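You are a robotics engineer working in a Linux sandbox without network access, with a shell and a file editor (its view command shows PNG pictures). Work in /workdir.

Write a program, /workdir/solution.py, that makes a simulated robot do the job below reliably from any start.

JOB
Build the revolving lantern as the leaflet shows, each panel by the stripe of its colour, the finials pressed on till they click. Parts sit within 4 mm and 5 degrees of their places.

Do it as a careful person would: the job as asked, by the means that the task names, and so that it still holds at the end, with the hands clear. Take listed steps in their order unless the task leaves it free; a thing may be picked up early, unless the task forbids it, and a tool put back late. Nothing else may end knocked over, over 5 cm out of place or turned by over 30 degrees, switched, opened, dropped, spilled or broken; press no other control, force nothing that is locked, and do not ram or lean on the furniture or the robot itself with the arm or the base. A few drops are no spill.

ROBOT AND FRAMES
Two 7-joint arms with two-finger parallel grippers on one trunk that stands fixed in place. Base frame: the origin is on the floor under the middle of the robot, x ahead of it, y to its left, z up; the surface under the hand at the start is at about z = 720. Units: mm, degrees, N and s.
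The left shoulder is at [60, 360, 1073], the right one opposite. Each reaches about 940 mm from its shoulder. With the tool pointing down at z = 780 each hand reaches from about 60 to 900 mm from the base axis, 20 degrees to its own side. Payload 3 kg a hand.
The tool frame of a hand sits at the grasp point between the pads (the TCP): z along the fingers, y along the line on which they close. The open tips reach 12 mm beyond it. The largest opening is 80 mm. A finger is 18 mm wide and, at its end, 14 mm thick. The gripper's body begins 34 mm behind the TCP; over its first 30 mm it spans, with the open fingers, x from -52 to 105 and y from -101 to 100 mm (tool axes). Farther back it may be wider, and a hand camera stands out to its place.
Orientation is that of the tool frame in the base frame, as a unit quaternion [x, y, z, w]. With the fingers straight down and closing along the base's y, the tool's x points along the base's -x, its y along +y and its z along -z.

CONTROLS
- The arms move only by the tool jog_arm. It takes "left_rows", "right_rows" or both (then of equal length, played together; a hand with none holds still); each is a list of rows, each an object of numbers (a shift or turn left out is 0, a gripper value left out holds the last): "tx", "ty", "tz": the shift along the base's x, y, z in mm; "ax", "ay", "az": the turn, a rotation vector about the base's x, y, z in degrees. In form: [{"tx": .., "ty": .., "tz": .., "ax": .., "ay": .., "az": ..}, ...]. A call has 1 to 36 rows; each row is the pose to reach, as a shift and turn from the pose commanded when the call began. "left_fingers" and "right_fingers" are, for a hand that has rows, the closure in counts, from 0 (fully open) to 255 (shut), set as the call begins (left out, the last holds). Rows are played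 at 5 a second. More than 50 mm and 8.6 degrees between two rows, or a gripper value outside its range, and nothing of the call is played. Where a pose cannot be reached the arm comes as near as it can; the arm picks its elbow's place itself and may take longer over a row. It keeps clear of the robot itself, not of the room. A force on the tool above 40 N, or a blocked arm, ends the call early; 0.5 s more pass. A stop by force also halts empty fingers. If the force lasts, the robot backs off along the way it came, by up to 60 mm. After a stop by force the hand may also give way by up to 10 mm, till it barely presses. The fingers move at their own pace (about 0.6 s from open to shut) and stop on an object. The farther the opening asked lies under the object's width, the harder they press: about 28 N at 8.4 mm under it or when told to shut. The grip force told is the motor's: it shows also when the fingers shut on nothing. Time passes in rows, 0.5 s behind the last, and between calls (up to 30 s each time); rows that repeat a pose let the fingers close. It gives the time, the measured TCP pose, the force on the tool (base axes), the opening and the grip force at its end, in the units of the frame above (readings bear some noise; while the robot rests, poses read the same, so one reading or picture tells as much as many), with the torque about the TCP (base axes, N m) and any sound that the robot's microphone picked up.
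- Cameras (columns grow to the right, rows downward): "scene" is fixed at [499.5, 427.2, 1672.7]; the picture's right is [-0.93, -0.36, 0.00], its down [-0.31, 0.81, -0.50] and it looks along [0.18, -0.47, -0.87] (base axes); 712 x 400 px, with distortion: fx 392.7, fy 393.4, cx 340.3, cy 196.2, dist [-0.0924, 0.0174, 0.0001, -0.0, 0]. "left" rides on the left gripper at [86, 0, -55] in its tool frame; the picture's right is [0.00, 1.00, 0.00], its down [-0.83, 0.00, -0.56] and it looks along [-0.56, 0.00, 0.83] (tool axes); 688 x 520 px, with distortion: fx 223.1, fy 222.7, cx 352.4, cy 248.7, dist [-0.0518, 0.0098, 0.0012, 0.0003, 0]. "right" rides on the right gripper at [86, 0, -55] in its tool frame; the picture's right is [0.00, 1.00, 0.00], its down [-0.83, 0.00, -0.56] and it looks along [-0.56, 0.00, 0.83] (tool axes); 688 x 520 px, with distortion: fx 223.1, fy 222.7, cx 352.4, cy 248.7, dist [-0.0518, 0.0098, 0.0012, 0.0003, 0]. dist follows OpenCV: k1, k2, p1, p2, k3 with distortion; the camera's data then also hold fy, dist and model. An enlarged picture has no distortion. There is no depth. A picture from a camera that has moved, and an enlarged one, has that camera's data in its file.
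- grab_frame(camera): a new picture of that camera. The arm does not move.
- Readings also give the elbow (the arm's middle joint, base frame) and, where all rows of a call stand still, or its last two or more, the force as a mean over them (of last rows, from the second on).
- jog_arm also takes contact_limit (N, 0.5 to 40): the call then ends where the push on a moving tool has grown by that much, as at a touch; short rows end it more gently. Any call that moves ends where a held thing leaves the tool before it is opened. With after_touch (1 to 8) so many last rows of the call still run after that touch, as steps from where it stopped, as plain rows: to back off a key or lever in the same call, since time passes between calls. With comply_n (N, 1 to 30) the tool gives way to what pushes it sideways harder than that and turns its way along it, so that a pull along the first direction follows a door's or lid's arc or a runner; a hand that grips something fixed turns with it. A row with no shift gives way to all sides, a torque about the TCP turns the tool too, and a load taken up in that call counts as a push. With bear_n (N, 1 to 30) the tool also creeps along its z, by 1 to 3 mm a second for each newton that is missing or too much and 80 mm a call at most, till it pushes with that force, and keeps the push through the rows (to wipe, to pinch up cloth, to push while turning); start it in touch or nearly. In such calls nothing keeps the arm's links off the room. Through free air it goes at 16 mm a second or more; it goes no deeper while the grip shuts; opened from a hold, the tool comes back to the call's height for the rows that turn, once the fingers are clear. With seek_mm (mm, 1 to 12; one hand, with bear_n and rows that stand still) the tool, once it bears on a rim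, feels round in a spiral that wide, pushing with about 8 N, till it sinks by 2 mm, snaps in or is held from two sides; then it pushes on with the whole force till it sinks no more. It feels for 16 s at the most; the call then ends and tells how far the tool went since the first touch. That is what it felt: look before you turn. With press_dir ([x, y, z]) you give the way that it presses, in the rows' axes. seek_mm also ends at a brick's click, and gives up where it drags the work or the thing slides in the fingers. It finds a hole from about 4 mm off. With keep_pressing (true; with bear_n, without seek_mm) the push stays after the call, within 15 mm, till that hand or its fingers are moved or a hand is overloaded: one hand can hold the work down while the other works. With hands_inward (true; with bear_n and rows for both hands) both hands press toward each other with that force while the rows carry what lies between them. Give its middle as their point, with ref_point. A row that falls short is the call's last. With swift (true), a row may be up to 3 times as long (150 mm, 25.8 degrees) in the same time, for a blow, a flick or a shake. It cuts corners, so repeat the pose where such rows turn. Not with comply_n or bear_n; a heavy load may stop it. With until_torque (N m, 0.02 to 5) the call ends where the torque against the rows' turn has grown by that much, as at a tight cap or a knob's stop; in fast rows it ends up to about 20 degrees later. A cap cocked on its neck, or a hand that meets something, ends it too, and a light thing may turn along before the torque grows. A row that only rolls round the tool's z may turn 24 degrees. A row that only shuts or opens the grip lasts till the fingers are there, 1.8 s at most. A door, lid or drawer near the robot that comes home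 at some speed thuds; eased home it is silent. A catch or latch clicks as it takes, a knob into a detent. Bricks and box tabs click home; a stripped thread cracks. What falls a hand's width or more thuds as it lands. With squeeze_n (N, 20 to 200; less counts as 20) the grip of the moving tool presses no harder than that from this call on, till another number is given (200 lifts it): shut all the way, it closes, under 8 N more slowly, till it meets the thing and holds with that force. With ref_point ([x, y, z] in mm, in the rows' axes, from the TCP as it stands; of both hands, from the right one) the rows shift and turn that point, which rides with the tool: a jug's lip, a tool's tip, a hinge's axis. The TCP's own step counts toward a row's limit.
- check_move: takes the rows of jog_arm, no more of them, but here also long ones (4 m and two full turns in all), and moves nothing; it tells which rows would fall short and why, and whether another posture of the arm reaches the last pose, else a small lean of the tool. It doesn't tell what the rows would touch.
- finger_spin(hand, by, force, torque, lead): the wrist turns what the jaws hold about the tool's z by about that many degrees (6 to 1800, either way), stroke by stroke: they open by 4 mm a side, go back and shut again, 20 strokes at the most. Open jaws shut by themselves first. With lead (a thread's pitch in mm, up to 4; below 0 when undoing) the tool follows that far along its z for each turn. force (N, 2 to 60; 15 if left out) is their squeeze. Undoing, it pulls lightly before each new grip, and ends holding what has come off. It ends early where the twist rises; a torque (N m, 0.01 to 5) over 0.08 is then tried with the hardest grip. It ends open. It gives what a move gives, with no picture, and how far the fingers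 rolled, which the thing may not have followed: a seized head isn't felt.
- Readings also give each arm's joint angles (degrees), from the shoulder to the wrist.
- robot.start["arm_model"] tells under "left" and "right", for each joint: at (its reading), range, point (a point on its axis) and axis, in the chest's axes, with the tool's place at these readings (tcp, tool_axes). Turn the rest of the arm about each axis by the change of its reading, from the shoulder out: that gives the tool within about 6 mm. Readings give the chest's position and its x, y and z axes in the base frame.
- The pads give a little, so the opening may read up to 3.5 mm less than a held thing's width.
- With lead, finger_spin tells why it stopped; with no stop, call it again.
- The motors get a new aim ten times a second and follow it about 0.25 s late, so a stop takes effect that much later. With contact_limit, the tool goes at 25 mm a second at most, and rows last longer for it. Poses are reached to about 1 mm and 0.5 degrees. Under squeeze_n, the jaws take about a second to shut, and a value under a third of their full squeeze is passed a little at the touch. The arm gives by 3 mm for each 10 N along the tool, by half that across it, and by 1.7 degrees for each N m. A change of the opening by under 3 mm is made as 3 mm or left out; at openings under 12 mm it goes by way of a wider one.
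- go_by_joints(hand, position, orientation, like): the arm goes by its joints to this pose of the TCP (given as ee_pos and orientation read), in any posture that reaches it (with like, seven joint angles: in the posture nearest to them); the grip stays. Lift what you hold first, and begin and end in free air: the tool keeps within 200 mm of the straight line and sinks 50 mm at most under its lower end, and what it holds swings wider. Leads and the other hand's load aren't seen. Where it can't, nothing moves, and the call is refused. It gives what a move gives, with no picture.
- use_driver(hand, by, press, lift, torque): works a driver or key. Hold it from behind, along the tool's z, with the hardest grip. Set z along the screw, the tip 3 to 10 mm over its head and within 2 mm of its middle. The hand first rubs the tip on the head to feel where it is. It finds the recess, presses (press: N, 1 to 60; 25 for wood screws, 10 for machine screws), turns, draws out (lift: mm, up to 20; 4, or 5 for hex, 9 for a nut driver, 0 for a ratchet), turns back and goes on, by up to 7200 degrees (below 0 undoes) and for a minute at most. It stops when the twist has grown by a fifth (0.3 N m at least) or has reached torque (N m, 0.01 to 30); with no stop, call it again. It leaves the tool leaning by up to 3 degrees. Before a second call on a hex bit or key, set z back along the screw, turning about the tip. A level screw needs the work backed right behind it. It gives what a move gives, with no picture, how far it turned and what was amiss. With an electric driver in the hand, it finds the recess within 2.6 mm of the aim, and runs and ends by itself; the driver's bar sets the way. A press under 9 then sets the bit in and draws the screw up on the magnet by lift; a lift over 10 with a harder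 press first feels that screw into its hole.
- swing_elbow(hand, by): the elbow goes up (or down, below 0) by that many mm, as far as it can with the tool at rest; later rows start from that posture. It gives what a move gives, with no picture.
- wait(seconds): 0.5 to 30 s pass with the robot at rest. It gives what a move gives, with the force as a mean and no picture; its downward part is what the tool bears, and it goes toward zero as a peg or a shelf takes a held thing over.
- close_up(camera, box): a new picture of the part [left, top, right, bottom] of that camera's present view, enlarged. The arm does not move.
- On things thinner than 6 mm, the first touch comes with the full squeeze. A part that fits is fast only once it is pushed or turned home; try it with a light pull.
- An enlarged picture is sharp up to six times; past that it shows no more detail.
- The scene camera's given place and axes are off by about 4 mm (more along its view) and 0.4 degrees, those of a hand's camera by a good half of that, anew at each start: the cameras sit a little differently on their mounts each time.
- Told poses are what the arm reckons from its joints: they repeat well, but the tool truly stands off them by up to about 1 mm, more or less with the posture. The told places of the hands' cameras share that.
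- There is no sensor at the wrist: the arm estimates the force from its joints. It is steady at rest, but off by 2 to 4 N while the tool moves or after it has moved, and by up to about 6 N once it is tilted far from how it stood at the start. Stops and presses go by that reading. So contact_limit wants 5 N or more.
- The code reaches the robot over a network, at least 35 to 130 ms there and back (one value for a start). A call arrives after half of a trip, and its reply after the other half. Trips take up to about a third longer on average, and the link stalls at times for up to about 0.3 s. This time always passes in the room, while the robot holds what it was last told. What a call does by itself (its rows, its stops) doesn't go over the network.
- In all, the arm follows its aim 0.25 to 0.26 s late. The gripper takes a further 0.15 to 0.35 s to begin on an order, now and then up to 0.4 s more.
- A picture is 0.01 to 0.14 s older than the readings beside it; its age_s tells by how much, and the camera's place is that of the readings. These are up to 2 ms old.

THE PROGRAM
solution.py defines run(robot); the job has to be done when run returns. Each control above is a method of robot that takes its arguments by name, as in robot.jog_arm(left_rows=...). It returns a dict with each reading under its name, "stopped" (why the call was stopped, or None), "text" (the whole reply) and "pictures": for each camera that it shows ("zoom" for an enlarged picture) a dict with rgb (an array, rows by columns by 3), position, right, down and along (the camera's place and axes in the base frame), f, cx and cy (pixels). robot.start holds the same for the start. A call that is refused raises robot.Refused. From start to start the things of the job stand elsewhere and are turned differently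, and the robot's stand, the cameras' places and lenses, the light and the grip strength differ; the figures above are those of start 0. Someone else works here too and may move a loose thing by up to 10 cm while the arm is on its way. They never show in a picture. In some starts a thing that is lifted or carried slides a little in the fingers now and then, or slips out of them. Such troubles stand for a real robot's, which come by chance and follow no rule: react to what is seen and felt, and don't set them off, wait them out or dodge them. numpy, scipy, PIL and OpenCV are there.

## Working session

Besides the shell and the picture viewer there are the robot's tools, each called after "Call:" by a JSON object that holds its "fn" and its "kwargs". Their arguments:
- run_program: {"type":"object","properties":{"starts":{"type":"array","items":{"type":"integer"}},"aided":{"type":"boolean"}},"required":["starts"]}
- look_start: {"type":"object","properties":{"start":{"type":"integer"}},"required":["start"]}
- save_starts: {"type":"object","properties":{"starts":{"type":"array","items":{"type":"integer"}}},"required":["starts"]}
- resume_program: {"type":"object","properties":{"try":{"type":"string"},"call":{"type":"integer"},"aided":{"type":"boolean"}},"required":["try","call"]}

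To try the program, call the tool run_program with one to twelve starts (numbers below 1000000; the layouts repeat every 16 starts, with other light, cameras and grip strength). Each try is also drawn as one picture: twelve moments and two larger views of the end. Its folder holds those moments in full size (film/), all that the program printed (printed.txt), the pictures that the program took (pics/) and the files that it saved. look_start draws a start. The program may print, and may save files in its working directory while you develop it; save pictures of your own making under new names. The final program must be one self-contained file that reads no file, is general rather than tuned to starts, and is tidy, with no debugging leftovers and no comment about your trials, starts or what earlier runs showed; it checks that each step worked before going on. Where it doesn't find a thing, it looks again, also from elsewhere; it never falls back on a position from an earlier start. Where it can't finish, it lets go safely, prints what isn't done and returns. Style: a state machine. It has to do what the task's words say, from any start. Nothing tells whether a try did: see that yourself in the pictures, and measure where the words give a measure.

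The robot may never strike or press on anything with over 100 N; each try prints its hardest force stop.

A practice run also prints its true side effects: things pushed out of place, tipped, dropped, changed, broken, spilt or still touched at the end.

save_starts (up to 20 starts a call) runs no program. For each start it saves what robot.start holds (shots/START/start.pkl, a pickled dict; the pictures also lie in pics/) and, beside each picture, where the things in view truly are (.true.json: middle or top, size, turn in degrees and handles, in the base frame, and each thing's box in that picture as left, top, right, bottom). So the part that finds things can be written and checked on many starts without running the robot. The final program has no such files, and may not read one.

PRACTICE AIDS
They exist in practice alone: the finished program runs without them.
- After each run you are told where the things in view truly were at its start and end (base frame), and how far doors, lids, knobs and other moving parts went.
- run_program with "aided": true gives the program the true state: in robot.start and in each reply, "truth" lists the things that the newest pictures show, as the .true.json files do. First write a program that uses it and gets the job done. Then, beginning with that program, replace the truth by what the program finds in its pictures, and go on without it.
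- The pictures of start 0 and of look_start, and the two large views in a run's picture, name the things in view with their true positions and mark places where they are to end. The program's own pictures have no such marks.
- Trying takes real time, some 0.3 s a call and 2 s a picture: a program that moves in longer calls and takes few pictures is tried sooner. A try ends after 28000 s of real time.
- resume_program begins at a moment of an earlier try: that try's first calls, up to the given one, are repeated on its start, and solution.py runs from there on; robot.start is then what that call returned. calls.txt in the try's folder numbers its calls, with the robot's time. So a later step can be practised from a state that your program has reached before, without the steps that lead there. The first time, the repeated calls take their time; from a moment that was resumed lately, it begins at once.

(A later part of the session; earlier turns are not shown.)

```bash
cd /workdir; cat src/i_job.py
```

```text
# ----------------------------------------------------------------------------------------------
# The job as a state machine. Each state is a method that gives the next state.
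# ----------------------------------------------------------------------------------------------
MOST_TROUBLES = 12         # in a row, with nothing achieved between them
MOST_FETCHES = 90
ENTRY_TRIES = 5
WELL_PLAY = 15.0           # from a finger in the middle of a well to its wall
PUSHER = pose((-91.8, 0, 25), tool_rotation(0, 30))     # the tool with its tips at the base's side


class Job(Builder):
    def __init__(self, robot):
        super().__init__(robot)
        self.task = None               # the plan that is being carried out
        self.seat = None               # where it leads; None if the thing is only put aside
        self.lookers = []
        self.origin = None             # where the base stood at first
        self.site = None               # where the lantern is built
        self.left_alone = set()        # things that were to be put aside, but can't be
        self.trouble = None
        self.mishap = None             # where something has gone wrong, till that has been looked over
        self.troubles = self.tries = self.fetches = 0

    def run(self):
        state = self.survey
        state = getattr(self, 'first', state)  #dev
        while state:
            self.note("state", name=state.__name__)  #dev
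            try:
                state = state()
            except Trouble as trouble:
                print(f"Trouble: {trouble}.")
                self.trouble, self.troubles = trouble, self.troubles + trouble.weight
                state = self.recover if self.troubles <= MOST_TROUBLES else self.finish

    def survey(self):
        self.take_stock()
        self.origin = self.base.pose
        self.site = self.best_site()
        return self.choose

    def best_site(self):
        """Where the base has to stand for the panels to be in reach: as near its place as may be."""
        sites = []
        for drag in DRAGS:
            site = shifted(self.origin, (-drag, 0, 0))
            frame = [Thing(seat.kind, site @ seat.local) for seat in self.seats if seat.step in (4, 5)]
            self.things += frame
            plans = [self.cheapest([(panel, seat) for panel in self.every(seat.kind)], site)[0]
                     for seat in self.seats if seat.kind in PANELS]
            del self.things[-len(frame):]
            worst = max(plan.cost if plan else np.inf for plan in plans)
            self.note("site", drag=drag, worst=worst)  #dev
            sites.append((worst + 0.05 * drag + 2.0 * (drag > 0) + 3.0 * (drag > 45), -drag, site))
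            if worst < 7:
                break
        return min(sites, key=lambda entry: entry[:2])[2]

    def cheapest(self, pairs, base):
        """The cheapest plan for any pair of a thing and a seat, and that seat."""
        best, chosen = None, None
        for thing, seat in pairs:
            plan = self.plan(thing, self.seat_places(seat, base), best.cost - 0.5 if best else np.inf)
            if plan:
                best, chosen = plan, seat
        return best, chosen

    def footprint(self):
        """The room that the lantern takes, from where the base stands to where it is to stand."""
        block = box((-80, 80), (-80, 80), (0, 185))
        return [block.moved(frame) for frame in (self.base.pose, self.site, self.origin)]

    def plan_aside(self, thing, upright):
        """Plans to put a thing where there is room around it, and tells whether that can be done."""
        spots = self.free_spots(thing, self.footprint(), upright)
        self.task = spots and self.plan(thing, spots)
        return bool(self.task)

    def asides(self, thing, keep_off=()):
        """The places with room for a thing, standing if it can stand by itself, or else lying."""
        can_lie = thing.kind in (POST, SPINDLE, FINIAL) or (thing.kind not in STANDS and tilt_of(thing.pose) > 10)
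        return filter(None, (self.free_spots(thing, self.footprint() + list(keep_off), upright)
                             for upright in [True] * (thing.kind not in STANDS) + [False] * can_lie))

    def plan_shift(self, thing, keep_off=()):
        """Plans to put a thing aside in any way that suits its kind."""
        self.task = next(filter(None, (self.plan(thing, spots) for spots in self.asides(thing, keep_off))), None)
        return bool(self.task)

    def plan_leaning(self, panel, frees):
        """Plans to lean a panel on another, in a place for which frees holds."""
        uprights = [other for kind in PANELS for other in self.loose(kind)
                    if other is not panel and not other.support]
        uprights.sort(key=lambda other: (round(other.pose[0, 3] / 30), distance(other.pose, panel.pose)))
        for support in uprights:
            for frame in list(self.leaning_places(panel, support)):
                self.task = self.plan(panel, Places(frame @ panel.kind.symmetries))
                before, panel.pose = panel.pose, frame
                freed = self.task and frees(support)
                panel.pose = before
                if freed:
                    self.task.support = support
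                    return True
        return False

    def neighbours(self, part, place):
        """The loose things that may bar a hand's way with a part, the nearest first."""
        palms = np.array([part.middle(), apply(place, part.kind.middle)]) + 45 * UP
        supports, rated = [thing.support for thing in self.things], []
        for thing in (thing for kind in KIT for thing in self.loose(kind)):
            gap = min(solid.gap(palms).min() for solid in thing.solids())
            in_reach = least_gap(part.skin(), thing.solids()) < 30 or (thing.kind.top[2] > 30 and gap < 140)
            if in_reach and thing not in supports + [part] and thing.kind is not CROWN:
                rated.append((gap + 60 * is_racked(thing), thing))
        return [thing for _, thing in sorted(rated, key=lambda pair: pair[0])[:4]]

    def plan_clearing(self, part, places):
        """Plans to take away a neighbour that bars the way by which a part could go to the places."""
        near = self.neighbours(part, places.frames[0])
        around = [cylinder(60, (-40, 150)).moved(pose(part.middle()))]
        if not near or not self.plan(part, places, without=near):
            return False
        for group in (group for count in (1, 2, 3) for group in itertools.combinations(near, count)):
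            for thing in group if self.plan(part, places, without=group) else ():
                rest = [other for other in group if other is not thing]
                if self.plan_shift(thing, around) or (thing.kind in PANELS and self.plan_leaning(
                        thing, lambda support: support not in rest and self.plan(part, places, without=rest))):
                    return True
        return False

    def plan_nudge(self, thing):
        """Plans to push a thing to where there is more room."""
        ways = self.nudges(thing, self.footprint())[:16] if thing.kind not in PANELS else []
        self.task = next(filter(None, (self.nudge_plan(thing, way) for way in ways)), None)
        return bool(self.task)

    def plan_panel_nudge(self, panel, places):
        """Plans to push a leaning panel to where it can be taken."""
        before = panel.pose
        for way in self.panel_nudges(panel):
            self.task, panel.pose = self.nudge_plan(panel, way), shifted(before, way)
            helps = self.task and self.rim_plan(panel, places, good_enough=np.inf)
            panel.pose = before
            if helps:
                return True
        return False

    def plan_rescue(self, pairs):
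        """Plans to bring a panel that lies or leans to a seat, for any pair of the two."""
        self.task, self.seat = self.cheapest(pairs, self.base.pose)
        for panel, seat in [] if self.task else pairs:
            places = self.seat_places(seat, self.base.pose, LONGEST_SLIDE)
            if plan := self.rim_plan(panel, places, self.task.cost - 2 if self.task else np.inf):
                self.task, self.seat = plan, seat
        return bool(self.task)

    def intruders(self, seat):
        """The loose things that are in the way of a part into a seat."""
        way = [solid.moved(shifted(self.base.pose @ seat.local, share * seat.depth * UP))
               for solid in seat.kind.solids for share in (0, 0.5, 1)]
        return [thing for kind in KIT for thing in self.loose(kind) if least_gap(thing.skin(), way) < 2]

    def due_seats(self):
        """The empty seats of the first step that isn't done."""
        empty = [seat for seat in self.seats if not seat.thing]
        return [seat for seat in empty if seat.step == empty[0].step]

    def due_pairs(self):
        """The pairs of a part and a seat that is due, where no other thing hinders the two."""
        supports = [thing.support for thing in self.things]
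        return [(part, seat) for seat in self.due_seats() for part in self.loose(seat.kind)
                if part not in supports and set(self.intruders(seat)) <= {part}]

    def plan_tidying(self, to_drag):
        """Plans to stand a finial up, or to take a thing from where it would be hard to get later."""
        finials = sorted(self.loose(FINIAL), key=lambda thing: tilt_of(thing.pose))
        others = self.loose(TEA_LIGHT) + self.loose(CAROUSEL) if to_drag else []
        in_the_way = [thing for thing in finials + others if thing not in self.left_alone
                      and least_gap(thing.skin(), self.footprint()) < (39 if thing in finials else 8)]
        for thing in finials + others:
            lies = thing in finials and tilt_of(thing.pose) > 20 and thing not in self.left_alone
            if (lies or thing in in_the_way) and self.plan_aside(thing, True):
                return True
            if lies and thing not in in_the_way:
                self.left_alone.add(thing)
        if any(thing in finials and self.plan_aside(thing, False) for thing in in_the_way):
            return True
        for thing in in_the_way:
            if self.troubles < MOST_TROUBLES / 2 and (
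                    any(self.plan_clearing(thing, spots) for spots in self.asides(thing)) or self.plan_nudge(thing)):
                self.troubles += 1
                return True
            self.left_alone.add(thing)
        return False

    def choose(self):
        """Decides what is to be moved next, and how."""
        self.task, self.seat, self.tries = None, None, 0
        if any(thing.in_doubt for thing in self.things):
            return self.look_again
        if self.mishap is not None:
            return self.look_around
        for seat in self.seats:
            if not seat.thing and seat.kind is not FINIAL:
                seat.thing = next((part for part in self.loose(seat.kind) if self.misfit(seat, part) < 0.75), None)
        if not self.due_seats() or self.fetches > MOST_FETCHES:
            return self.push_back
        to_drag = len(self.lantern()) == 1 and distance(self.base.pose, self.site) > 8
        if self.plan_tidying(to_drag):
            return self.approach
        if to_drag:
            self.task = self.plan(self.base, Places(self.site @ self.base.kind.symmetries[:1]))
            if self.task:
                return self.approach
        pairs = self.due_pairs()
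        if self.plan_rescue([pair for pair in pairs if is_fallen_panel(pair[0])]):
            return self.approach
        for seat in self.due_seats():
            self.task, self.seat = self.cheapest([pair for pair in pairs if pair[1] is seat], self.base.pose)
            if self.task:
                return self.approach
        return self.unblock

    def unblock(self):
        """Makes room when no hand can bring the next part to its place as things stand."""
        seat = self.due_seats()[0]
        parts, places = self.loose(seat.kind), self.seat_places(seat, self.base.pose)
        strays = [part for part in parts if not part.is_aside and not is_racked(part)]
        strays += [thing for thing in self.intruders(seat) if thing not in strays]
        self.troubles += 1
        if self.troubles <= MOST_TROUBLES and (
                any(self.plan_panel_nudge(part, self.seat_places(own, self.base.pose, LONGEST_SLIDE))
                    for part, own in self.due_pairs() if is_fallen_panel(part))
                or any(self.plan_shift(part) for part in strays)
                or any(self.plan_clearing(part, places) for part in parts)
                or any(self.plan_clearing(part, spots) for part in strays for spots in self.asides(part))
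                or any(self.plan_shift(part) for part in parts if part not in strays)
                or any(self.plan_nudge(part) for part in parts if not is_racked(part))):
            self.failures.append(self.task.place.tool)
            return self.approach
        self.task, parts[-1].in_doubt = None, True
        raise Stuck(f"no {seat.kind.name} can be brought to its place")

    def look_again(self):
        """Finds the things whose places are in doubt."""
        if self.base.in_doubt:
            self.find_lantern()
            if len(self.lantern()) == 1 and distance(self.base.pose, self.site) > DRAGS[-1]:
                self.origin = self.base.pose
                self.site = self.best_site()
        for thing in [thing for thing in self.things if thing.in_doubt]:
            before = thing.middle()
            self.seek(thing)
            if np.linalg.norm(thing.middle() - before) > 8:
                thing.is_aside = False
                self.left_alone.discard(thing)
        return self.choose

    def look_around(self):
        """Looks whether the loose things around a mishap are still where they were."""
        centre, self.mishap = np.r_[self.mishap[:2], BOARD_TOP], None
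        hand = min(self.hands, key=lambda hand: np.linalg.norm(hand.arm.shoulder - centre))
        near = [thing for kind in KIT for thing in self.loose(kind)
                if np.linalg.norm(thing.middle() - centre) < 260]
        middles = np.array([centre] + [thing.middle() for thing in near])
        halves = [middles[(middles[:, 1] - middles[:, 1].mean()) * side >= 0] for side in (1, -1)]
        views = self.tour([(hand, [middles] + halves, azimuth, 65, 340) for azimuth in (170, 10)])
        for thing in near:
            believed, best = thing.pose, self.best_views(thing, views, 2)
            quality = self.measure(thing, best, (2, 2, 0.7, 1, 1, 3), (5.0,)) if best else 1.0
            self.note("around", thing, q=quality, n=len(best))  #dev
            thing.pose, thing.in_doubt = believed, quality < GOOD_FIT
        return self.choose

    def approach(self):
        """Brings the hand over the thing and makes sure that the thing is still there."""
        hand, thing, pick = self.task.hand, self.task.thing, self.task.pick
        self.note("task", thing, plan=self.task)  #dev
< truncated lines 279-297 >
...   if distance(hand.pose, way[-1]) > GIVE:
            raise Trouble("the fingers met something while they tipped a panel up")
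        task.pick = Stance(Places(way[-1] @ inverse(task.grip.tool)), 0, way[-1], task.pick.opening, 0.0)
        return self.grasp

    def grasp(self):
        task = self.task
        self.grip(task.hand, task.thing, task.grip)
        if not self.rise(task.hand, task.pick.rise, task.pick.way_out):
            self.let_go(task.hand, task.pick.opening)
            raise Trouble(f"a {task.thing.kind.name} doesn't come free")
        return self.carry

    def nudge(self):
        """Pushes a thing out of a narrow place, with the shut fingers just over the ground."""
        hand, thing, tool = self.task.hand, self.task.thing, self.task.pick.tool
        self.glide(hand, [shifted(tool, 10 * UP)], step=8.0, rest=0, opening=0.0, contact_limit=TOUCH)
        self.glide(hand, [shifted(tool, -4 * UP)], step=2.0, contact_limit=TOUCH)
        if hand.pose[2, 3] > tool[2, 3] + GIVE:
            raise Trouble(f"the fingers met something on the way to a {thing.kind.name}")
        level = shifted(tool, (hand.pose[2, 3] - tool[2, 3] + 0.7) * UP)
        way = (self.task.place.tool - tool)[:3, 3] * (1, 1, 0)
        self.glide(hand, [level])
        self.glide(hand, [shifted(level, way)], step=4.0, contact_limit=TOUCH + 2)
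        self.note("push", off=hand.pose[:3, 3] - tool[:3, 3], way=way)  #dev
        thing.pose = shifted(thing.pose, (hand.pose - tool)[:3, 3] * (0.8, 0.8, 0))
        thing.in_doubt, self.mishap = True, thing.middle()
        self.left_alone.discard(thing)
        self.glide(hand, [shifted(hand.aim, 5 * UP - 4 * unit(way))], rest=0)
        self.rise(hand, PICK_RISE, UP)
        return self.choose

    def drag(self):
        """Draws the base to the site, with a finger in each of its wells."""
        hand, tool = self.task.hand, self.task.pick.tool
        self.glide(hand, [shifted(tool, 12 * UP)], step=8.0, rest=0, contact_limit=TOUCH)
        self.glide(hand, [shifted(tool, -2 * UP)], step=2.0, contact_limit=TOUCH)
        if hand.pose[2, 3] > tool[2, 3] + GIVE:
            raise Trouble("the fingers don't go into the wells")
        way = (self.site - self.base.pose)[:3, 3] * (1, 1, 0)
        self.base.in_doubt = True
        self.glide(hand, [shifted(hand.pose, way + WELL_PLAY * unit(way) - UP)], step=3.0, contact_limit=25)
        self.note("push", off=hand.pose[:3, 3] - tool[:3, 3], way=way)  #dev
        self.base.pose = shifted(self.base.pose, way)
        for thing in (thing for kind in KIT for thing in self.loose(kind)):
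            thing.in_doubt |= least_gap(thing.skin(), self.base.solids()) < 3
        self.glide(hand, [shifted(hand.aim, 1.5 * UP - 4 * unit(way))], rest=0)
        self.rise(hand, PICK_RISE)
        return self.choose

    def carry(self):
        """Brings the part over its place; over a seat so high that it may have slid in the fingers."""
        hand, place = self.task.hand, self.task.place
        above, posture = place.above, place.posture
        for higher in [shifted(above, by * UP) for by in (6, 12, 18) if self.seat]:
            path = hand.arm.follow(posture, [higher])
            if path is not None and hand.arm.slack(higher) > 0:
                above, posture = higher, path[-1]
        self.travel(hand, above, posture)
        if not self.seat:
            return self.set_down
        entry = self.seat.entry(self.base.pose)
        points = apply(entry, self.seat.kind.skin[::1 + len(self.seat.kind.skin) // 24] * (1, 1, 0.3) + 3 * UP)
        self.lookers = self.post_watcher(hand, points, place.tool)
        return self.line_up

    def set_down(self):
        """Puts a thing aside and sees how it has come to stand."""
        hand, thing, place = self.task.hand, self.task.thing, self.task.place
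        self.glide(hand, [shifted(place.tool, 10 * UP)], step=10.0, rest=0, contact_limit=TOUCH)
        self.glide(hand, [place.tool], step=2.5, contact_limit=TOUCH)
        self.let_go(hand, place.opening)
        thing.support, thing.is_aside = self.task.support, True
        self.left_alone.discard(thing)
        if thing.support:
            thing.pose, thing.in_doubt, thing.support.in_doubt = place.frame, True, True
            return self.choose
        if tilt_of(thing.pose) < 30 and thing.kind not in STANDS:
            thing.pose = flat_pose(*thing.pose[:2, 3], BOARD_TOP, yaw_of(thing.pose))
        view = self.picture(hand, thing.skin(), 30)
        quality = self.measure(thing, [view], (4, 4, 0.3, 0.3, 0.3, 15), (8.0, 4.0))
        self.note("aside", thing, views=[view], q=quality, off=thing.pose[:3, 3] - place.frame[:3, 3])  #dev
        thing.views, thing.in_doubt = [view], quality < GOOD_FIT
        return self.choose

    def sight(self):
        """Measures the held part; if it has slid far, the way to its seat has to be planned anew."""
        hand, before = self.task.hand, self.task.hand.hold
        if self.gauge(hand.load, self.seat, self.lookers, hand) < GOOD_FIT - 0.15:
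            hand.hold = before
            raise Trouble(f"the {self.seat.kind.name} isn't in the hand as it should be")
        if angle_between(self.seat.kind.twin(before, hand.hold), hand.hold) > 7:
            raise Trouble(f"the {self.seat.kind.name} has turned in the fingers")

    def line_up(self):
        """Steers the part, by what the cameras see, to just over its seat."""
        hand, thing = self.task.hand, self.task.thing
        for height in (6.5, 3.5):
            self.sight()
            entry = self.seat.entry(self.base.pose)
            over = thing.pose[2, 3] - entry[2, 3]
            if over > height + 8 or angle_between(thing.kind.twin(entry, thing.pose), thing.pose) > 2:
                self.steer(hand, shifted(entry, max(over - 1.5, height + 4) * UP), step=5.0)
            self.steer(hand, shifted(entry, height * UP), step=5.0, contact_limit=TOUCH)
        for height in (2.3, 1.1):
            self.slide(hand, entry[:3, 3] + height * UP)
        self.note("lined", off=thing.pose[:3, 3] - entry[:3, 3], turn=turn_vector(thing.kind.twin(entry, thing.pose)[:3, :3] @ thing.pose[:3, :3].T))  #dev
        return self.enter

    def enter(self):
        """Lowers the part a little way into its seat, and backs out if it doesn't go in."""
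        hand, thing = self.task.hand, self.task.thing
        entry, sink = self.seat.entry(self.base.pose), min(5.0, self.seat.depth - 1.5)
        self.heard = ""
        self.slide(hand, entry[:3, 3] - sink * UP, step=1.3, contact_limit=TOUCH)
        self.sight()
        depth = self.depth_in(thing, self.seat)
        self.note("enter", depth=depth)  #dev
        if depth > sink - 2.6:
            return self.press if thing.kind is FINIAL else self.lower
        self.rise(hand, 11.0, UP)
        self.tries += 1
        if self.tries >= ENTRY_TRIES:
            raise Trouble(f"a {thing.kind.name} doesn't go into its seat")
        return self.line_up

    def lower(self):
        """Lowers the part to the bottom of its seat; where it sticks, it is eased and set right."""
        hand, thing = self.task.hand, self.task.thing
        way_in = self.task.place.rise - self.seat.hover - 0.2
        for force in (TOUCH, TOUCH + 3, TOUCH + 6):
            bottom = self.seat.entry(self.base.pose)[:3, 3] - way_in * UP
            if thing.pose[2, 3] > bottom[2] + 10:
                self.slide(hand, bottom + 6 * UP, step=4.0, rest=0, contact_limit=force + 2)
            if thing.pose[2, 3] < bottom[2] + 12:
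                self.slide(hand, bottom, step=1.5, contact_limit=force)
            self.note("lower", left=thing.pose[:3, 3] - bottom)  #dev
            if thing.pose[2, 3] < bottom[2] + max(GIVE, self.seat.depth / 12):
                return self.release
            self.rise(hand, 2.0, UP)
            self.sight()
            entry = self.seat.entry(self.base.pose)
            yaw = yaw_of(thing.pose if thing.kind is POST else entry)
            self.steer(hand, flat_pose(*entry[:2, 3], thing.pose[2, 3], yaw), contact_limit=force)
        if self.depth_in(thing, self.seat) > min(15.0, self.seat.depth / 2):
            return self.release
        raise Trouble(f"a {thing.kind.name} sticks in its seat")

    def press(self):
        """Presses a finial home. If it doesn't click, the finger tips bear on it from above."""
        hand, thing = self.task.hand, self.task.thing
        rest = self.seat.depth - self.depth_in(thing, self.seat)
        clicked = self.push_down(hand, rest + PRESS_TRAVEL - 1) or self.push_down(hand, PRESS_TRAVEL + 4)
        self.note("press", clicked=clicked, depth=self.depth_in(thing, self.seat))  #dev
        self.let_go(hand, self.task.place.opening)
        thing.pose = shifted(self.seat.entry(self.base.pose), -self.seat.depth * UP)
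        if not clicked:
            tips = pose(apply(thing.pose, FINIAL.top), hand.aim[:3, :3]) @ pose(-FINGER_TIP * UP)
            self.glide(hand, [shifted(tips, 25 * UP), shifted(tips, 8 * UP)], opening=4.0, contact_limit=TOUCH)
            clicked = self.push_down(hand, 8 + PRESS_TRAVEL + 3)
            self.rise(hand, PICK_RISE, UP)
        if not clicked:
            print("A finial was pressed hard, but no click was heard.")
            return self.inspect
        self.seat.thing, self.troubles = thing, 0
        return self.choose

    def release(self):
        self.let_go(self.task.hand, self.task.place.opening)
        return self.inspect

    def inspect(self):
        """Makes sure that the part sits in its place, by a second look if the first leaves doubt."""
        thing, seat, hand = self.task.thing, self.seat, self.task.hand
        released = thing.pose
        for last_look in (False, True):
            thing.pose = released
            quality = self.gauge(thing, seat, self.lookers)
            self.misfit(seat, thing)  #dev
            self.note("inspect", thing, off=self.off[0], turned=self.off[1], at=(inverse(self.base.pose) @ thing.pose)[:3, 3])  #dev
            if quality > GOOD_FIT - 0.1 and self.misfit(seat, thing) < 1:
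                seat.thing, self.troubles = thing, 0
                return self.choose
            if not last_look:
                self.face(hand, thing.skin()[::8], heading(hand.pose[:3, 0]) + 45, 40, 220, period=90,
                          alone=False, keep_off=self.other(hand).solids(margin=ARM_MARGIN))
        thing.sunk, thing.in_doubt = self.depth_in(thing, seat) + seat.hover, quality < GOOD_FIT - 0.1
        self.task, self.base.in_doubt = None, True
        raise Trouble(f"a {thing.kind.name} doesn't sit in its place")

    def get_clear(self):
        """Lifts the working hand out of where it was working; what is held fast there is let go."""
        hand, task = self.task.hand, self.task
        if hand.load and not hand.holds():
            self.set_fingers(hand, task.place.opening)
            hand.load = None
        near = [stance.above[2, 3] for stance in (task.pick, task.place)
                if np.linalg.norm((stance.above - hand.pose)[:2, 3]) < 25]
        if not self.rise(hand, max([10.0] + [height - hand.pose[2, 3] for height in near]), UP) and hand.load:
            self.let_go(hand, task.place.opening)

    def recover(self):
        """Gets clear after a trouble, and goes on with what is in the hand or looks again."""
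        if self.site is None:
            return self.survey
        if not self.task:
            return self.choose
        hand, self.tries = self.task.hand, 0
        self.failures.append((self.task.place if hand.load else self.task.pick).tool)
        self.get_clear()
        if not isinstance(self.trouble, NoWay):
            self.mishap = hand.pose[:3, 3]
        if isinstance(self.trouble, LanternMoved):
            self.find_lantern()
        if not hand.load:
            self.task.thing.in_doubt = not isinstance(self.trouble, NoWay)
            return self.choose
        places = (self.seat_places(self.seat, self.base.pose, LONGEST_SLIDE) if self.seat
                  else Places(self.task.place.frame @ hand.load.kind.symmetries))
        plan = self.replan(self.task, places)
        if not plan or self.troubles % 3 == 0:
            back = self.replan(self.task, self.way_back())
            plan, self.seat = (back, None) if back else (plan, self.seat)
        if not plan:
            raise Trouble(f"there is no place for the {hand.load.kind.name} in the hand")
        self.task = plan
        return self.carry

    def way_back(self):
        """The place that the thing in the hand was taken from."""
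        return Places(self.task.pick.tool @ self.task.hand.hold, rises=self.task.pick.rise)

    def push_back(self):
        """Pushes the lantern, by the near side of its base, to where the base stood at first."""
        self.task, forward = None, self.origin[:3, 0]
        hand = self.left if self.base.pose[1, 3] > 0 else self.right
        tool = pose(self.base.pose[:3, 3], self.origin[:3, :3]) @ PUSHER
        for short in (4.0, 0.0, 0.0):
            way = (self.origin - self.base.pose)[:3, 3] * (1, 1, 0)
            self.note("push", way=way, yaw=yaw_of(self.base.pose) - yaw_of(self.origin))  #dev
            ahead = way @ forward
            if ahead < 1.5:
                break
            self.travel(hand, shifted(tool, -25 * forward), opening=FULL_OPENING)
            self.glide(hand, [shifted(tool, -2 * forward)], step=6.0, rest=0, contact_limit=25)
            aside = np.clip(way - ahead * forward, -0.4 * ahead, 0.4 * ahead)
            self.glide(hand, [shifted(tool, (ahead - min(short, ahead / 2)) * forward + aside)],
                       step=3.0, contact_limit=25)
            for thing in self.lantern():
                thing.pose = shifted(thing.pose, (hand.aim - tool)[:3, 3] * (1, 1, 0))
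            tool = hand.aim
            self.glide(hand, [shifted(tool, -25 * forward)])
            self.find_lantern()
        return self.finish

    def finish(self):
        """Puts back what is still held, takes the hands away and tells what isn't done."""
        for hand in sorted(self.hands, key=lambda hand: hand.load is None):
            try:
                if hand.load:
                    self.get_clear()
                plan = hand.load and self.replan(self.task, self.way_back())
                if plan:
                    self.travel(hand, plan.place.above, plan.place.posture)
                if hand.load:
                    self.glide(hand, [shifted(hand.aim, -300 * UP)], step=4.0, contact_limit=TOUCH)
                    self.let_go(hand, self.task.place.opening)
                self.withdraw(hand)
            except Trouble as trouble:
                print(f"Trouble: {trouble}.")
        missing = [seat.kind.name for seat in self.seats if not seat.thing]
        print("Not in place: " + ", ".join(missing) + "." if missing else "The lantern is built.")


def run(robot):
    Job(robot).run()
```

```bash
cd /workdir; for s in 114 131 147; do echo == $s; grep -n "PRINT" runs/043_start$s/log.txt | cut -c1-160 | head -30; done; echo == 126; grep -n "PRINT" runs/043_start126/log.txt | cut -c1-160 | head -40; wc -l runs/043_start126/log.txt; grep -v "^call\|state" runs/043_start126/log.txt | cut -c1-200 | head -70
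```

```text
== 114
214:#509 PRINT Trouble: a finial has slipped out of the fingers.
239:#564 PRINT Trouble: no finial can be brought to its place.
244:#574 PRINT Trouble: no finial can be brought to its place.
249:#583 PRINT Trouble: no finial can be brought to its place.
254:#592 PRINT Trouble: no finial can be brought to its place.
256:#594 PRINT Not in place: finial.
== 131
76:#161 PRINT Trouble: a red panel has slipped out of the fingers.
183:#528 PRINT Trouble: no tea light can be brought to its place.
185:#529 PRINT Not in place: tea light, spindle, carousel, post, post, post, post, red panel, yellow panel, yellow panel, red panel, crown, finial, finial, fini
== 147
113:#251 PRINT Trouble: a carousel has slipped out of the fingers.
129:#271 PRINT Trouble: the fingers met something on the way to a carousel.
145:#295 PRINT Trouble: the fingers met something on the way to a carousel.
160:#320 PRINT Trouble: the fingers met something on the way to a carousel.
175:#343 PRINT Trouble: the fingers met something on the way to a carousel.
191:#367 PRINT Trouble: the fingers met something on the way to a carousel.
206:#392 PRINT Trouble: the fingers met something on the way to a carousel.
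208:#395 PRINT Not in place: carousel, post, post, post, post, red panel, yellow panel, yellow panel, red panel, crown, finial, finial, finial, finial.
== 126
36:#68 PRINT Trouble: not all the parts are to be seen.
74:#137 PRINT Trouble: not all the parts are to be seen.
136:#231 PRINT Trouble: a finial has slipped out of the fingers.
160:#289 PRINT Trouble: the tea light isn't in the hand as it should be.
163:#296 PRINT Trouble: the tea light isn't in the hand as it should be.
601:#879 PRINT Trouble: the tea light isn't in the hand as it should be.
604:#886 PRINT Trouble: the tea light isn't in the hand as it should be.
607:#894 PRINT Trouble: the tea light isn't in the hand as it should be.
1030:#1481 PRINT Not in place: tea light, spindle, carousel, post, post, post, post, red panel, yellow panel, yellow panel, red panel, crown, finial, finial, fi
1031 runs/043_start126/log.txt
#1 find base [ 834.1 -474.7  746.1] tilt 0 score 0.34 quality 0.34
#1 find base [ 825.2 -466.   746. ] tilt 0 score 0.32 quality 0.30
#1 find base [ 903.5 -593.6  746. ] tilt 0 score 0.31 quality 0.31
#1 find base [ 917.4 -430.4  746. ] tilt 0 score 0.29 quality 0.26
#1 find base [ 854.2 -504.   746. ] tilt 0 score 0.29 quality 0.27
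#2 find base [ 856.3 -295.2  745.9] tilt 0 score 0.26 quality 0.10
#2 find base [ 665.9 -198.3  746.2] tilt 1 score 0.26 quality 0.16
#2 find base [ 666.1 -185.7  746.2] tilt 1 score 0.26 quality 0.18
#2 find base [648.4  80.9 746.3] tilt 1 score 0.23 quality 0.20
#2 find base [804.  181.9 746. ] tilt 0 score 0.23 quality 0.18
#5 find base [ 809.3 -184.1  745.6] tilt 0 score 0.39 quality 0.62
#32 find red panel [ 832.7 -404.8  790.7] tilt 2 score 0.75 quality 0.69
#32 find red panel [ 767.4 -541.9  790.8] tilt 2 score 0.75 quality 0.72
#32 find yellow panel [ 832.6 -542.   790.8] tilt 2 score 0.79 quality 0.67
#32 find yellow panel [ 767.4 -404.6  790.9] tilt 2 score 0.74 quality 0.62
#32 find crown [810.4  90.6 743.2] tilt 0 score 0.85 quality 0.78
#32 find carousel [ 590.2 -438.7  761.9] tilt 21 score 0.77 quality 0.60
#32 find post [665.   20.  810.5] tilt 0 score 0.71 quality 0.69
#32 find post [665.3  70.1 810.8] tilt 0 score 0.66 quality 0.74
#32 find post [664.8 120.4 811. ] tilt 0 score 0.65 quality 0.75
#32 find post [665.1 170.6 810.7] tilt 0 score 0.63 quality 0.75
#32 find spindle [665.5 220.  790.5] tilt 0 score 0.63 quality 0.78
#32 find finial [ 660.1 -269.9  743.8] tilt 0 score 0.92 quality 0.85
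#32 find finial [ 706.8 -134.3  740.3] tilt 87 score 0.77 quality 0.83
#32 find finial [ 694.5 -259.7  740.3] tilt 88 score 0.74 quality 0.85
#32 find finial [660.8 -85.1 739.6] tilt 89 score 0.69 quality 0.73
#41 find tea light [ 718.3 -401.7  748.5] tilt 0 score 0.16 quality 0.29
#47 find tea light [ 694.  -624.9  736.7] tilt 0 score 0.23 quality 0.39
#47 find tea light [ 718.5 -401.9  748.5] tilt 0 score 0.16 quality 0.28
#53 find tea light [ 694.  -624.9  736.7] tilt 0 score 0.23 quality 0.39
#53 find tea light [ 718.6 -401.5  748.3] tilt 0 score 0.22 quality 0.31
#59 find tea light [ 694.  -624.9  736.7] tilt 0 score 0.23 quality 0.39
#59 find tea light [ 718.6 -401.5  748.3] tilt 0 score 0.21 quality 0.31
#68 find tea light [ 694.  -624.9  736.7] tilt 0 score 0.23 quality 0.39
#68 find tea light [ 718.6 -401.5  748.3] tilt 0 score 0.21 quality 0.31
#68 PRINT Trouble: not all the parts are to be seen.
#68 recover
#69 find base [ 637.2 -165.2  745.9] tilt 0 score 0.24 quality 0.23
#69 find base [668.9 117.1 746.4] tilt 0 score 0.23 quality 0.16
#69 find base [669.   82.4 746.5] tilt 0 score 0.23 quality 0.16
#69 find base [669.   62.2 746.5] tilt 0 score 0.22 quality 0.16
#69 find base [668.8  95.5 746.4] tilt 0 score 0.22 quality 0.15
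#70 find base [ 858.7 -272.5  746. ] tilt 0 score 0.27 quality 0.20
#70 find base [675.8  84.4 745.9] tilt 0 score 0.27 quality 0.17
#70 find base [ 668.5 -177.8  745.9] tilt 0 score 0.27 quality 0.23
#70 find base [ 669.1 -199.   746. ] tilt 0 score 0.26 quality 0.20
#70 find base [767.3 190.3 745.9] tilt 0 score 0.26 quality 0.21
#73 elbow by 32.84 left 5.07
#74 find base [ 810.9 -179.2  745.7] tilt 0 score 0.45 quality 0.66
#101 find red panel [ 832.5 -404.9  790.7] tilt 2 score 0.76 quality 0.68
#101 find red panel [ 767.2 -541.8  790.8] tilt 2 score 0.74 quality 0.71
#101 find yellow panel [ 833.6 -541.7  790.9] tilt 1 score 0.79 quality 0.59
#101 find yellow panel [ 767.3 -404.5  790.9] tilt 2 score 0.75 quality 0.62
#101 find crown [810.7  90.5 743.2] tilt 0 score 0.85 quality 0.78
#101 find carousel [ 590.5 -439.4  762.1] tilt 21 score 0.79 quality 0.55
#101 find post [665.2  20.  810.4] tilt 0 score 0.69 quality 0.67
#101 find post [665.7  70.1 810.9] tilt 0 score 0.62 quality 0.72
#101 find post [664.6 120.4 811. ] tilt 0 score 0.60 quality 0.74
#101 find post [665.2 170.5 810.9] tilt 0 score 0.59 quality 0.76
#101 find spindle [665.8 219.6 790.5] tilt 0 score 0.55 quality 0.75
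#101 find tea light [ 718.2 -401.3  748.5] tilt 0 score 0.24 quality 0.31
#101 find tea light [ 693.5 -624.4  736. ] tilt 1 score 0.20 quality 0.34
#101 find finial [ 660.3 -269.7  743.7] tilt 0 score 0.92 quality 0.87
#101 find finial [ 707.  -134.2  740.4] tilt 87 score 0.78 quality 0.83
#101 find finial [ 694.4 -259.6  739.7] tilt 87 score 0.73 quality 0.81
#101 find finial [661.  -85.  739.6] tilt 90 score 0.71 quality 0.75
#110 find tea light [ 718.2 -401.4  748.5] tilt 0 score 0.31 quality 0.36
#110 find tea light [ 693.6 -624.6  736. ] tilt 1 score 0.21 quality 0.37
#116 find tea light [ 693.6 -624.9  736.8] tilt 0 score 0.37 quality 0.51
#116 find tea light [ 718.3 -401.3  748.5] tilt 0 score 0.31 quality 0.33
```

```bash
cd /workdir; cat src/f_scene.py
```

```text
# ----------------------------------------------------------------------------------------------
# Finding the things on the table.
# ----------------------------------------------------------------------------------------------
BOARD_TOP = TABLE_TOP + BOARD_THICKNESS
WORK_AREA = (450, -750), (1100, 600)
TABLE_SPAN = 230, 580                       # from the middle of the board
RESTING = (5, 5, 0.5, 0.5, 0.5, 10)         # how far off a first guess of a pose may be
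TIPPED = (5, 5, 5, 15, 15, 15)
GOOD_FIT, SURE_FIT = 0.42, 0.58
EDGE_ON_FIT = 0.25
POLISH_TRIES = 50
RAIL_LEANS = (-4.5, -2.5, 2.5, 4.5)
PANELS = (RED_PANEL, YELLOW_PANEL)
KIT = {RED_PANEL: 2, YELLOW_PANEL: 2, CROWN: 1, CAROUSEL: 1, POST: 4, SPINDLE: 1, TEA_LIGHT: 2,
       FINIAL: 4}
STANDS = {RED_PANEL: RAILS, YELLOW_PANEL: RAILS, POST: RACK, SPINDLE: RACK, CROWN: BATTENS}
KIT_ROOM = box((-210, 110), (-480, 440), (0, 165))      # around the base


def is_racked(thing):
    return STANDS.get(thing.kind) is RACK and tilt_of(thing.pose) < 10


def is_fallen_panel(thing):
    return thing.kind in PANELS and tilt_of(thing.pose) > 7


def regauged(thing):
    """Turns a round thing about its axis so that its y lies level."""
    if thing.kind.is_round and 3 < tilt_of(thing.pose) < 177:
        level = thing.pose[:3, :3].T @ np.cross(UP, thing.pose[:3, 2])
        thing.pose = thing.pose @ flat_pose(0, 0, 0, heading(level) - 90)


class Scene(Cell):
    """The cell, and the means to learn what stands where in it."""

    def __init__(self, robot):
        super().__init__(robot)
        self.base = self.board = None

    def every(self, kind):
        return [thing for thing in self.things if thing.kind is kind]

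    def best_views(self, thing, views, count=4):
        """The sharpest views of a thing, each from another place."""
        skin, solids, rated = thing.skin()[::1 + len(thing.kind.skin) // 40], self.solids(thing), []
        for view in views:
            sharpness = view.focus / view.project(thing.middle())[1]
            seen = view.shows(skin, solids).mean()
            if seen > 0.25:
                rated.append((seen ** 2 * sharpness, view))
        chosen = []
        for _, view in sorted(rated, key=lambda pair: -pair[0]):
            if all(distance(view.told, other.told) > 5 for other in chosen):
                chosen.append(view)
        return chosen[:count]

    def measure(self, thing, views, spread, reaches=(8.0,), judges=None):
        """Fits a thing to views from where it is believed to be, and gives the fit's quality."""
        fit = Fit(views, [thing], self.solids(thing))
        freedom = fit.free([thing], spread, pose(thing.middle()))
        for reach in reaches:
            fit.search(freedom, reach)
        if len(views) > 1:
            fit.free_views(views, 0.4, 0.03)
        fit.refine()
        regauged(thing)
        return fit.quality(thing, judges)

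    def guesses(self, kind, frame, fallen):
        """The poses worth trying for a kind around a rough one, with their spreads and handicaps."""
        middle, upright = apply(frame, kind.middle), tilt_of(frame) < 1
        if kind is POST and upright:
            frame = flat_pose(*frame[:3, 3], yaw_of(self.board.pose))
        yield (frame, RESTING, 0.0) if upright else (frame, TIPPED, 0.03)
        if kind is CROWN and upright:
            for height in (BOARD_TOP, BOARD_TOP + 8):
                yield pose(np.r_[frame[:2, 3], height], frame[:3, :3]), RESTING, 0.0
        if kind is POST and upright:
            for yaw in (22.5, 45, 67.5):
                yield frame @ flat_pose(0, 0, 0, yaw), RESTING, 0.06
        if kind is FINIAL or (kind in (TEA_LIGHT, CAROUSEL) and fallen):
            floor = round(Thing(kind, frame).skin()[:, 2].min())
            for rest in kind.rests:
                for yaw in range(0, 360, 45 if tilt_of(rest) > 1 else 360):
                    yield flat_pose(*middle[:2], floor, yaw) @ rest, (3, 3, 0.7, 2, 2, 20), 0.0
        if kind in (TEA_LIGHT, CAROUSEL) and self.board:
            local = apply(inverse(self.board.pose), middle)
            from_edges = np.abs(local[:2]) - self.board.kind.solids[0].half[:2]
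            for axis in np.flatnonzero(np.abs(from_edges) < kind.radius):
                outward = self.board.pose[:3, axis] * np.sign(local[axis])
                for tilt in (15, 30, 45):
                    rotation = turn(tilt * np.cross(UP, outward))
                    centre = np.r_[middle[:2], BOARD_TOP - 5 + kind.middle[2]]
                    yield pose(centre - rotation @ kind.middle, rotation), TIPPED, 0.04

    def identify(self, kind, frame, views, fallen=False):
        """The best fit of a kind near a rough pose: the thing and the fit's quality."""
        views = self.best_views(Thing(kind, frame), views)
        best = Thing(kind, frame), 0.0
        for start, spread, handicap in self.guesses(kind, frame, fallen) if len(views) > fallen else ():
            thing = Thing(kind, start)
            reach = 8.0 + kind.radius / 20
            quality = self.measure(thing, views, spread, (reach, reach / 2)) - handicap
            if quality > best[1]:
                best = thing, quality
        best[0].views = views
        return self.polish(*best) if fallen and best[1] > GOOD_FIT / 2 else best

    def oddness(self, thing):
        """A handicap for a pose that cuts into things, floats, lies off the table or is hardly seen."""
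        firm = [solid for other in self.things if other.kind.edges is not None for solid in other.solids()]
        beyond = np.abs(apply(inverse(self.board.pose), thing.middle())[:2]) - TABLE_SPAN
        faults = [-least_gap(thing.skin(), [TABLE] + firm) - 2, least_gap(thing.skin(), self.solids()) - 4, *beyond]
        return 0.03 * np.maximum(faults, 0).sum() + (len(self.best_views(thing, thing.views)) < 2)

    def polish(self, thing, quality):
        """Starts a fit anew from poses all around the best so far that isn't odd."""
        kind, random = thing.kind, np.random.default_rng(0)
        quality, idle = quality - self.oddness(thing), 0
        while idle < POLISH_TRIES * (1 if quality > GOOD_FIT / 2 else 0.2):
            spin = turn(random.normal(size=3) * (5, 5, 25 if kind is POST else 5) * max(1, 40 / kind.radius))
            over = turn(np.array((180 * (kind in (POST, SPINDLE)), 90 * (kind in PANELS), 0)) * (idle % 3 == 2))
            shift = random.normal(size=3) * np.ptp(kind.skin, axis=0).clip(50) / 10
            other = Thing(kind, thing.pose @ pose(kind.middle + shift, spin @ over) @ pose(-kind.middle))
            other.views = thing.views
            value = self.measure(other, thing.views, TIPPED, (12.0, 6.0))
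            value -= self.oddness(other) if value > quality else 0.0
            idle = 0 if value > quality + 0.01 else idle + 1
            if value > quality:
                thing.pose, quality = other.pose, value
        return thing, quality

    def sightings(self, kind, count, views, area, heights, fallen=False):
        """Things of a kind that may be in an area of the views and aren't known, with their qualities."""
        low = [BOARD, RACK, BATTENS, BASE] + [CROWN] * (RED not in kind.inner[:, 3])
        covered = [solid for thing in self.things if thing.kind not in low for solid in thing.solids()]
        covered += [stripe.moved(base.pose) for base in self.every(BASE) for stripe in STRIPES]
        rests = kind.rests if fallen or kind is FINIAL else kind.rests[:1]
        for frame, _ in ColourMap(views, covered, *area).candidates(kind, rests, heights, count):
            if not self.is_known(Thing(kind, frame)):
                thing, quality = self.identify(kind, frame, views, fallen)
                self.note("find", thing, score=_, quality=quality)  #dev
                if not self.is_known(thing):
                    yield thing, quality

    def is_known(self, thing):
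        """Whether a thing takes much the same room as a known one of its kind."""
        for other in self.every(thing.kind):
            gaps = np.min([solid.gap(thing.skin()) for solid in other.solids()], 0)
            if np.mean(gaps < 2) > 0.25 or np.linalg.norm(other.middle() - thing.middle()) < 14:
                return True
        return False

    def find(self, kind, count, views, area, heights):
        """Seeks things of a kind in an area of the views, notes them and gives them."""
        found = []
        for thing, quality in self.sightings(kind, 2 * count + 3, views, area, heights):
            if quality > GOOD_FIT:
                found.append(thing)
                self.things.append(thing)
                if len(found) == count:
                    break
        return found

    def note(self, *what, **values):  #dev
        pass  #dev

    def calibrate(self, views):
        """Finds how each camera sits on its mount from views of the base, taken all round."""
        views = [view for view in views if view.shows(self.base.skin()[::9]).mean() > 0.8]
        fit = Fit(views, [self.base], self.solids(self.base))
        fit.free([self.base], (8, 8, 0.5, 0.02, 0.02, 3))
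        mounts = {hand: fit.free([view for view in views if view.hand is hand], (1.5, 1.5, 3, 0.25, 0.25, 0.25))
                  for hand in self.hands}
        for view in views:
            leeway = fit.free([view], (7, 7, 3, 0.1, 0.1, 1.5), pose(self.base.middle()))
            for reach in (18.0, 6.0):
                fit.search(leeway, reach, views=[view])
            leeway.spread /= 1000
        fit.refine((3.5, 5.0, 3.5))
        fit.free_views(views, 0.35, 0.03)
        fit.refine()
        for hand, mount in mounts.items():
            hand.mount_error = hand.mount_error @ mount.motion()
        quality = fit.quality(self.base)
        for view in views:
            view.pose = view.told @ view.hand.mount_error
        return quality

    def balance(self, views):
        """Takes the board's colour in each camera from the ground around the base."""
        ring = np.vstack([apply(self.base.pose, circle(60) * radius) for radius in (120, 135, 150)])
        for hand in self.hands:
            samples = [view.sample(view.project(ring)[0][None])[0, view.shows(ring, self.solids())]
                       for view in views if view.hand is hand]
            samples = np.vstack(samples + [BOARD_COLOUR])
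            bright = samples[samples[:, 1] >= np.percentile(samples[:, 1], 35)]
            whole = bright[bright.max(1) < 250] if (bright.max(1) < 250).sum() > 20 else bright
            hand.board_colour = np.median(whole / whole[:, 1:2], 0) * np.median(bright[:, 1])

    def find_base(self):
        """Finds the base in a wide view, from where the hands are or from above the table."""
        table = np.array([(x, y, BOARD_TOP) for x in (500, 950) for y in (-350, 350)])
        places = [(hand, None) for hand in self.hands]
        places += [(hand, pose((500, hand.arm.side * y, 1100), tool_rotation(0, 10)))
                   for y in (120, 300) for hand in self.hands[::-1]]
        for hand, place in places:
            if place is not None:
                self.travel(hand, place)
            found = self.find(BASE, 1, [self.picture(hand, table)], WORK_AREA, [BOARD_TOP])
            if found:
                found[0].pose = BASE.twin(found[0].pose, np.eye(4))
                return found[0]
        raise Trouble("the base is nowhere to be seen")

    def region(self, xs, ys, z):
        """The corners of a rectangle that lies as given from the base."""
        return self.base.pose[:3, 3] + [(x, y, z) for x in xs for y in ys]

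    def tour(self, stops):
        """Views of some regions from each stop, which is a hand and what it is to face."""
        views = []
        for hand, regions, *wishes in stops:
            if self.face(hand, regions[0], *wishes, hidden_by=[]):
                views += [self.picture(hand, region, 20) for region in regions]
        return views

    def find_kit(self, views):
        """Seeks the parts that are still missing, and tells whether none is missing now."""
        middle = self.base.pose[:2, 3]
        area = middle + (-300, -560), middle + (220, 520)
        for kind, count in KIT.items():
            missing = count - len(self.every(kind))
            heights = {CROWN: [BOARD_TOP + 8], TEA_LIGHT: [BOARD_TOP, TABLE_TOP],
                       CAROUSEL: [BOARD_TOP, TABLE_TOP]}.get(kind, [BOARD_TOP])
            for thing in self.find(kind, missing, views, area, heights) if missing else ():
                if kind in STANDS:
                    yaw = yaw_of((thing if kind in PANELS else self.board).pose)
                    self.things.append(Thing(STANDS[kind], flat_pose(*thing.pose[:2, 3], BOARD_TOP, yaw)))
        return all(len(self.every(kind)) == count for kind, count in KIT.items())

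    def take_stock(self):
        """Looks over the table, calibrates the cameras and finds all the parts."""
        self.things, self.unexplored = [], [box((450, 1200), (-700, 700), (TABLE_TOP, 1000))]
        self.base = self.find_base()
        middle = self.base.pose[:3, 3]
        self.board = Thing(BOARD, pose(middle + (-41, 0, -BOARD_THICKNESS)))
        self.things = [self.base, self.board]
        leaflet = Thing(LEAFLET, pose(middle + (135, 20, -BOARD_THICKNESS)))
        self.unexplored = [KIT_ROOM.moved(pose(middle))] + leaflet.solids()
        base, centre = self.region((-80, 80), (-80, 80), 28), self.region((-230, 110), (-170, 170), 8)
        right, left = self.region((-240, 130), (-490, -90), 8), self.region((-230, 110), (90, 430), 50)
        far = self.region((-40, 150), (-490, -90), 8)
        views = self.tour([
            (self.right, [right, base], 200, 55, 400, 0), (self.right, [base, centre], 180, 55, 290, 0),
            (self.right, [base, centre], -90, 55, 290, 90), (self.right, [far, right, base], 0, 80, 380, 180),
            (self.left, [left, base], 170, 50, 380, 0), (self.left, [base, centre], 135, 55, 290, 0),
            (self.left, [base, centre], 90, 55, 290, -90), (self.left, [left, base], 0, 80, 400, 180)])
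        if self.calibrate(views) < GOOD_FIT:
            raise Trouble("the views of the base don't agree")
        self.balance(views)
        self.board.pose = pose(self.base.pose[:3, 3] + (-41, 0, -BOARD_THICKNESS))
        self.measure(self.board, views, (30, 30, 0.02, 0.02, 0.02, 2), (40, 15, 6))
        wide = [view for view in views if view.focus < 500]
        behind = middle[:2] + (60, -350), middle[:2] + (420, 350)
        if not self.find(LEAFLET, 1, wide, behind, [TABLE_TOP]):
            self.things.append(leaflet)
        del self.unexplored[1:]
        for y in (-290, -440, -150, 0, 200, None):
            if self.find_kit(views):
                self.unexplored = []
                return
            if y is None:
                raise Trouble("not all the parts are to be seen")
            hand = self.right if middle[1] + y < 0 else self.left
            near, far = (self.region(xs, (y - 110, y + 110), 8) for xs in ((-240, 0), (-40, 170)))
            views += self.tour([(hand, [far, near], 0, 75, 270, 180),
                                (hand, [near, far], 90 * hand.arm.side, 55, 280)])

    def confirm(self, thing, hand):
        """Measures a thing anew in a picture from a hand near it; tells whether it is still there."""
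        view, believed = self.picture(hand, thing.skin(), 22), thing.pose
        views = [view] + self.best_views(thing, thing.views, 3)
        fit = Fit(views, [thing], self.solids(thing))
        is_standing_panel = thing.kind in PANELS and not is_fallen_panel(thing)
        fit.free([thing], (1.5, 1.5, 0.7, 1.5, 0.3 if is_standing_panel else 1.5, 2),
                 flat_pose(*thing.middle(), yaw_of(believed)))
        fit.free_views(views[1:], 1.0, 0.1)
        whole = fit.free(views[1:] + [thing], (1.2, 1.2, 0.5, 0.02, 0.02, 0.02), pose(thing.middle()))
        fit.search(whole, 4.0, views=[view])
        fit.refine()
        quality = fit.quality(thing, [view])
        self.note("confirm", thing, views=[view], quality=quality, moved=thing.middle() - apply(believed, thing.kind.middle))  #dev
        if quality < GOOD_FIT:
            thing.pose = believed
            if is_standing_panel and self.has_swayed(thing, view):
                return True
        return quality >= (EDGE_ON_FIT if thing.kind in PANELS else GOOD_FIT)

    def has_swayed(self, panel, view):
        """Whether a view shows a panel with another lean in its rails; if so, that is noted."""
        foot, rated = flat_pose(*panel.pose[:3, 3], yaw_of(panel.pose)), []
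        for lean in RAIL_LEANS:
            other = Thing(panel.kind, foot @ pose(rotation=turn((lean, 0, 0))))
            fit = Fit([view], [other], self.solids(panel))
            fit.search(fit.free([other], (1, 1, 0.5, 1, 0.3, 1), other.pose), 2.0)
            fit.refine()
            rated.append((fit.quality(other), other.pose))
        quality, frame = max(rated, key=lambda pair: pair[0])
        self.note("sway", q=quality, by=angle_between(frame, panel.pose))  #dev
        if quality < GOOD_FIT + 0.05 or angle_between(frame, panel.pose) < 3:
            return False
        panel.pose, panel.views = frame, [view]
        return True

    def spot(self, thing, views, span):
        """The best fit for a missing thing within a span of where it was, lying or standing."""
        centre = thing.middle()[:2]
        heights = [BOARD_TOP, TABLE_TOP] + [apply(other.pose, other.kind.top)[2] for other in self.things
                                            if other.kind in (BASE, CROWN)]
        heights += [BOARD_TOP + height for height in (RAILS.top[2], BASE_HEIGHT + BAR_LENGTH) if thing.kind in PANELS]
        best = self.identify(thing.kind, thing.pose, views, True)
        self.note("find", best[0], quality=best[1])  #dev
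        others = self.sightings(thing.kind, 6, views, (centre - span, centre + span), heights, True)
        while best[1] < SURE_FIT and (other := next(others, None)):
            best = max(best, other, key=lambda sighting: sighting[1])
        return best

    def seek(self, thing):
        """Finds a thing again that may not be where it was believed to be, looking ever wider."""
        centre, views = np.r_[thing.middle()[:2], BOARD_TOP], []
        hands = sorted(self.hands, key=lambda hand: np.linalg.norm(hand.arm.shoulder - centre))
        self.things.remove(thing)
        height = min(BASE_HEIGHT + thing.kind.top[2], thing.skin()[:, 2].max() - BOARD_TOP)
        self.unexplored = [cylinder(100 + thing.kind.radius, (0, max(height, thing.kind.top[2]))).moved(pose(centre))]
        try:
            for span, hand in ((130, hands[0]), (260, hands[0]), (260, hands[1]), (450, hands[0])):
                region = centre + [(x * span, y * span, 0) for x, y in CORNERS]
                core = centre + (region - centre) * 90 / span
                fresh = self.tour([(hand, [core, region], azimuth + span / 4, elevation, 190 + span / 2)
                                   for azimuth, elevation in ((150, 60), (40, 75), (-90, 65))])
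                views += fresh
                for chosen in (views, fresh) if views != fresh else (views,):
                    found, quality = self.spot(thing, chosen, span)
                    if quality > GOOD_FIT + 0.05:
                        self.note("found", found, views=found.views, q=quality)  #dev
                        thing.pose, thing.views, thing.in_doubt = found.pose, found.views, False
                        return
        finally:
            self.things.append(thing)
            self.unexplored = []
        raise Lost(f"a {thing.kind.name} is lost")
```

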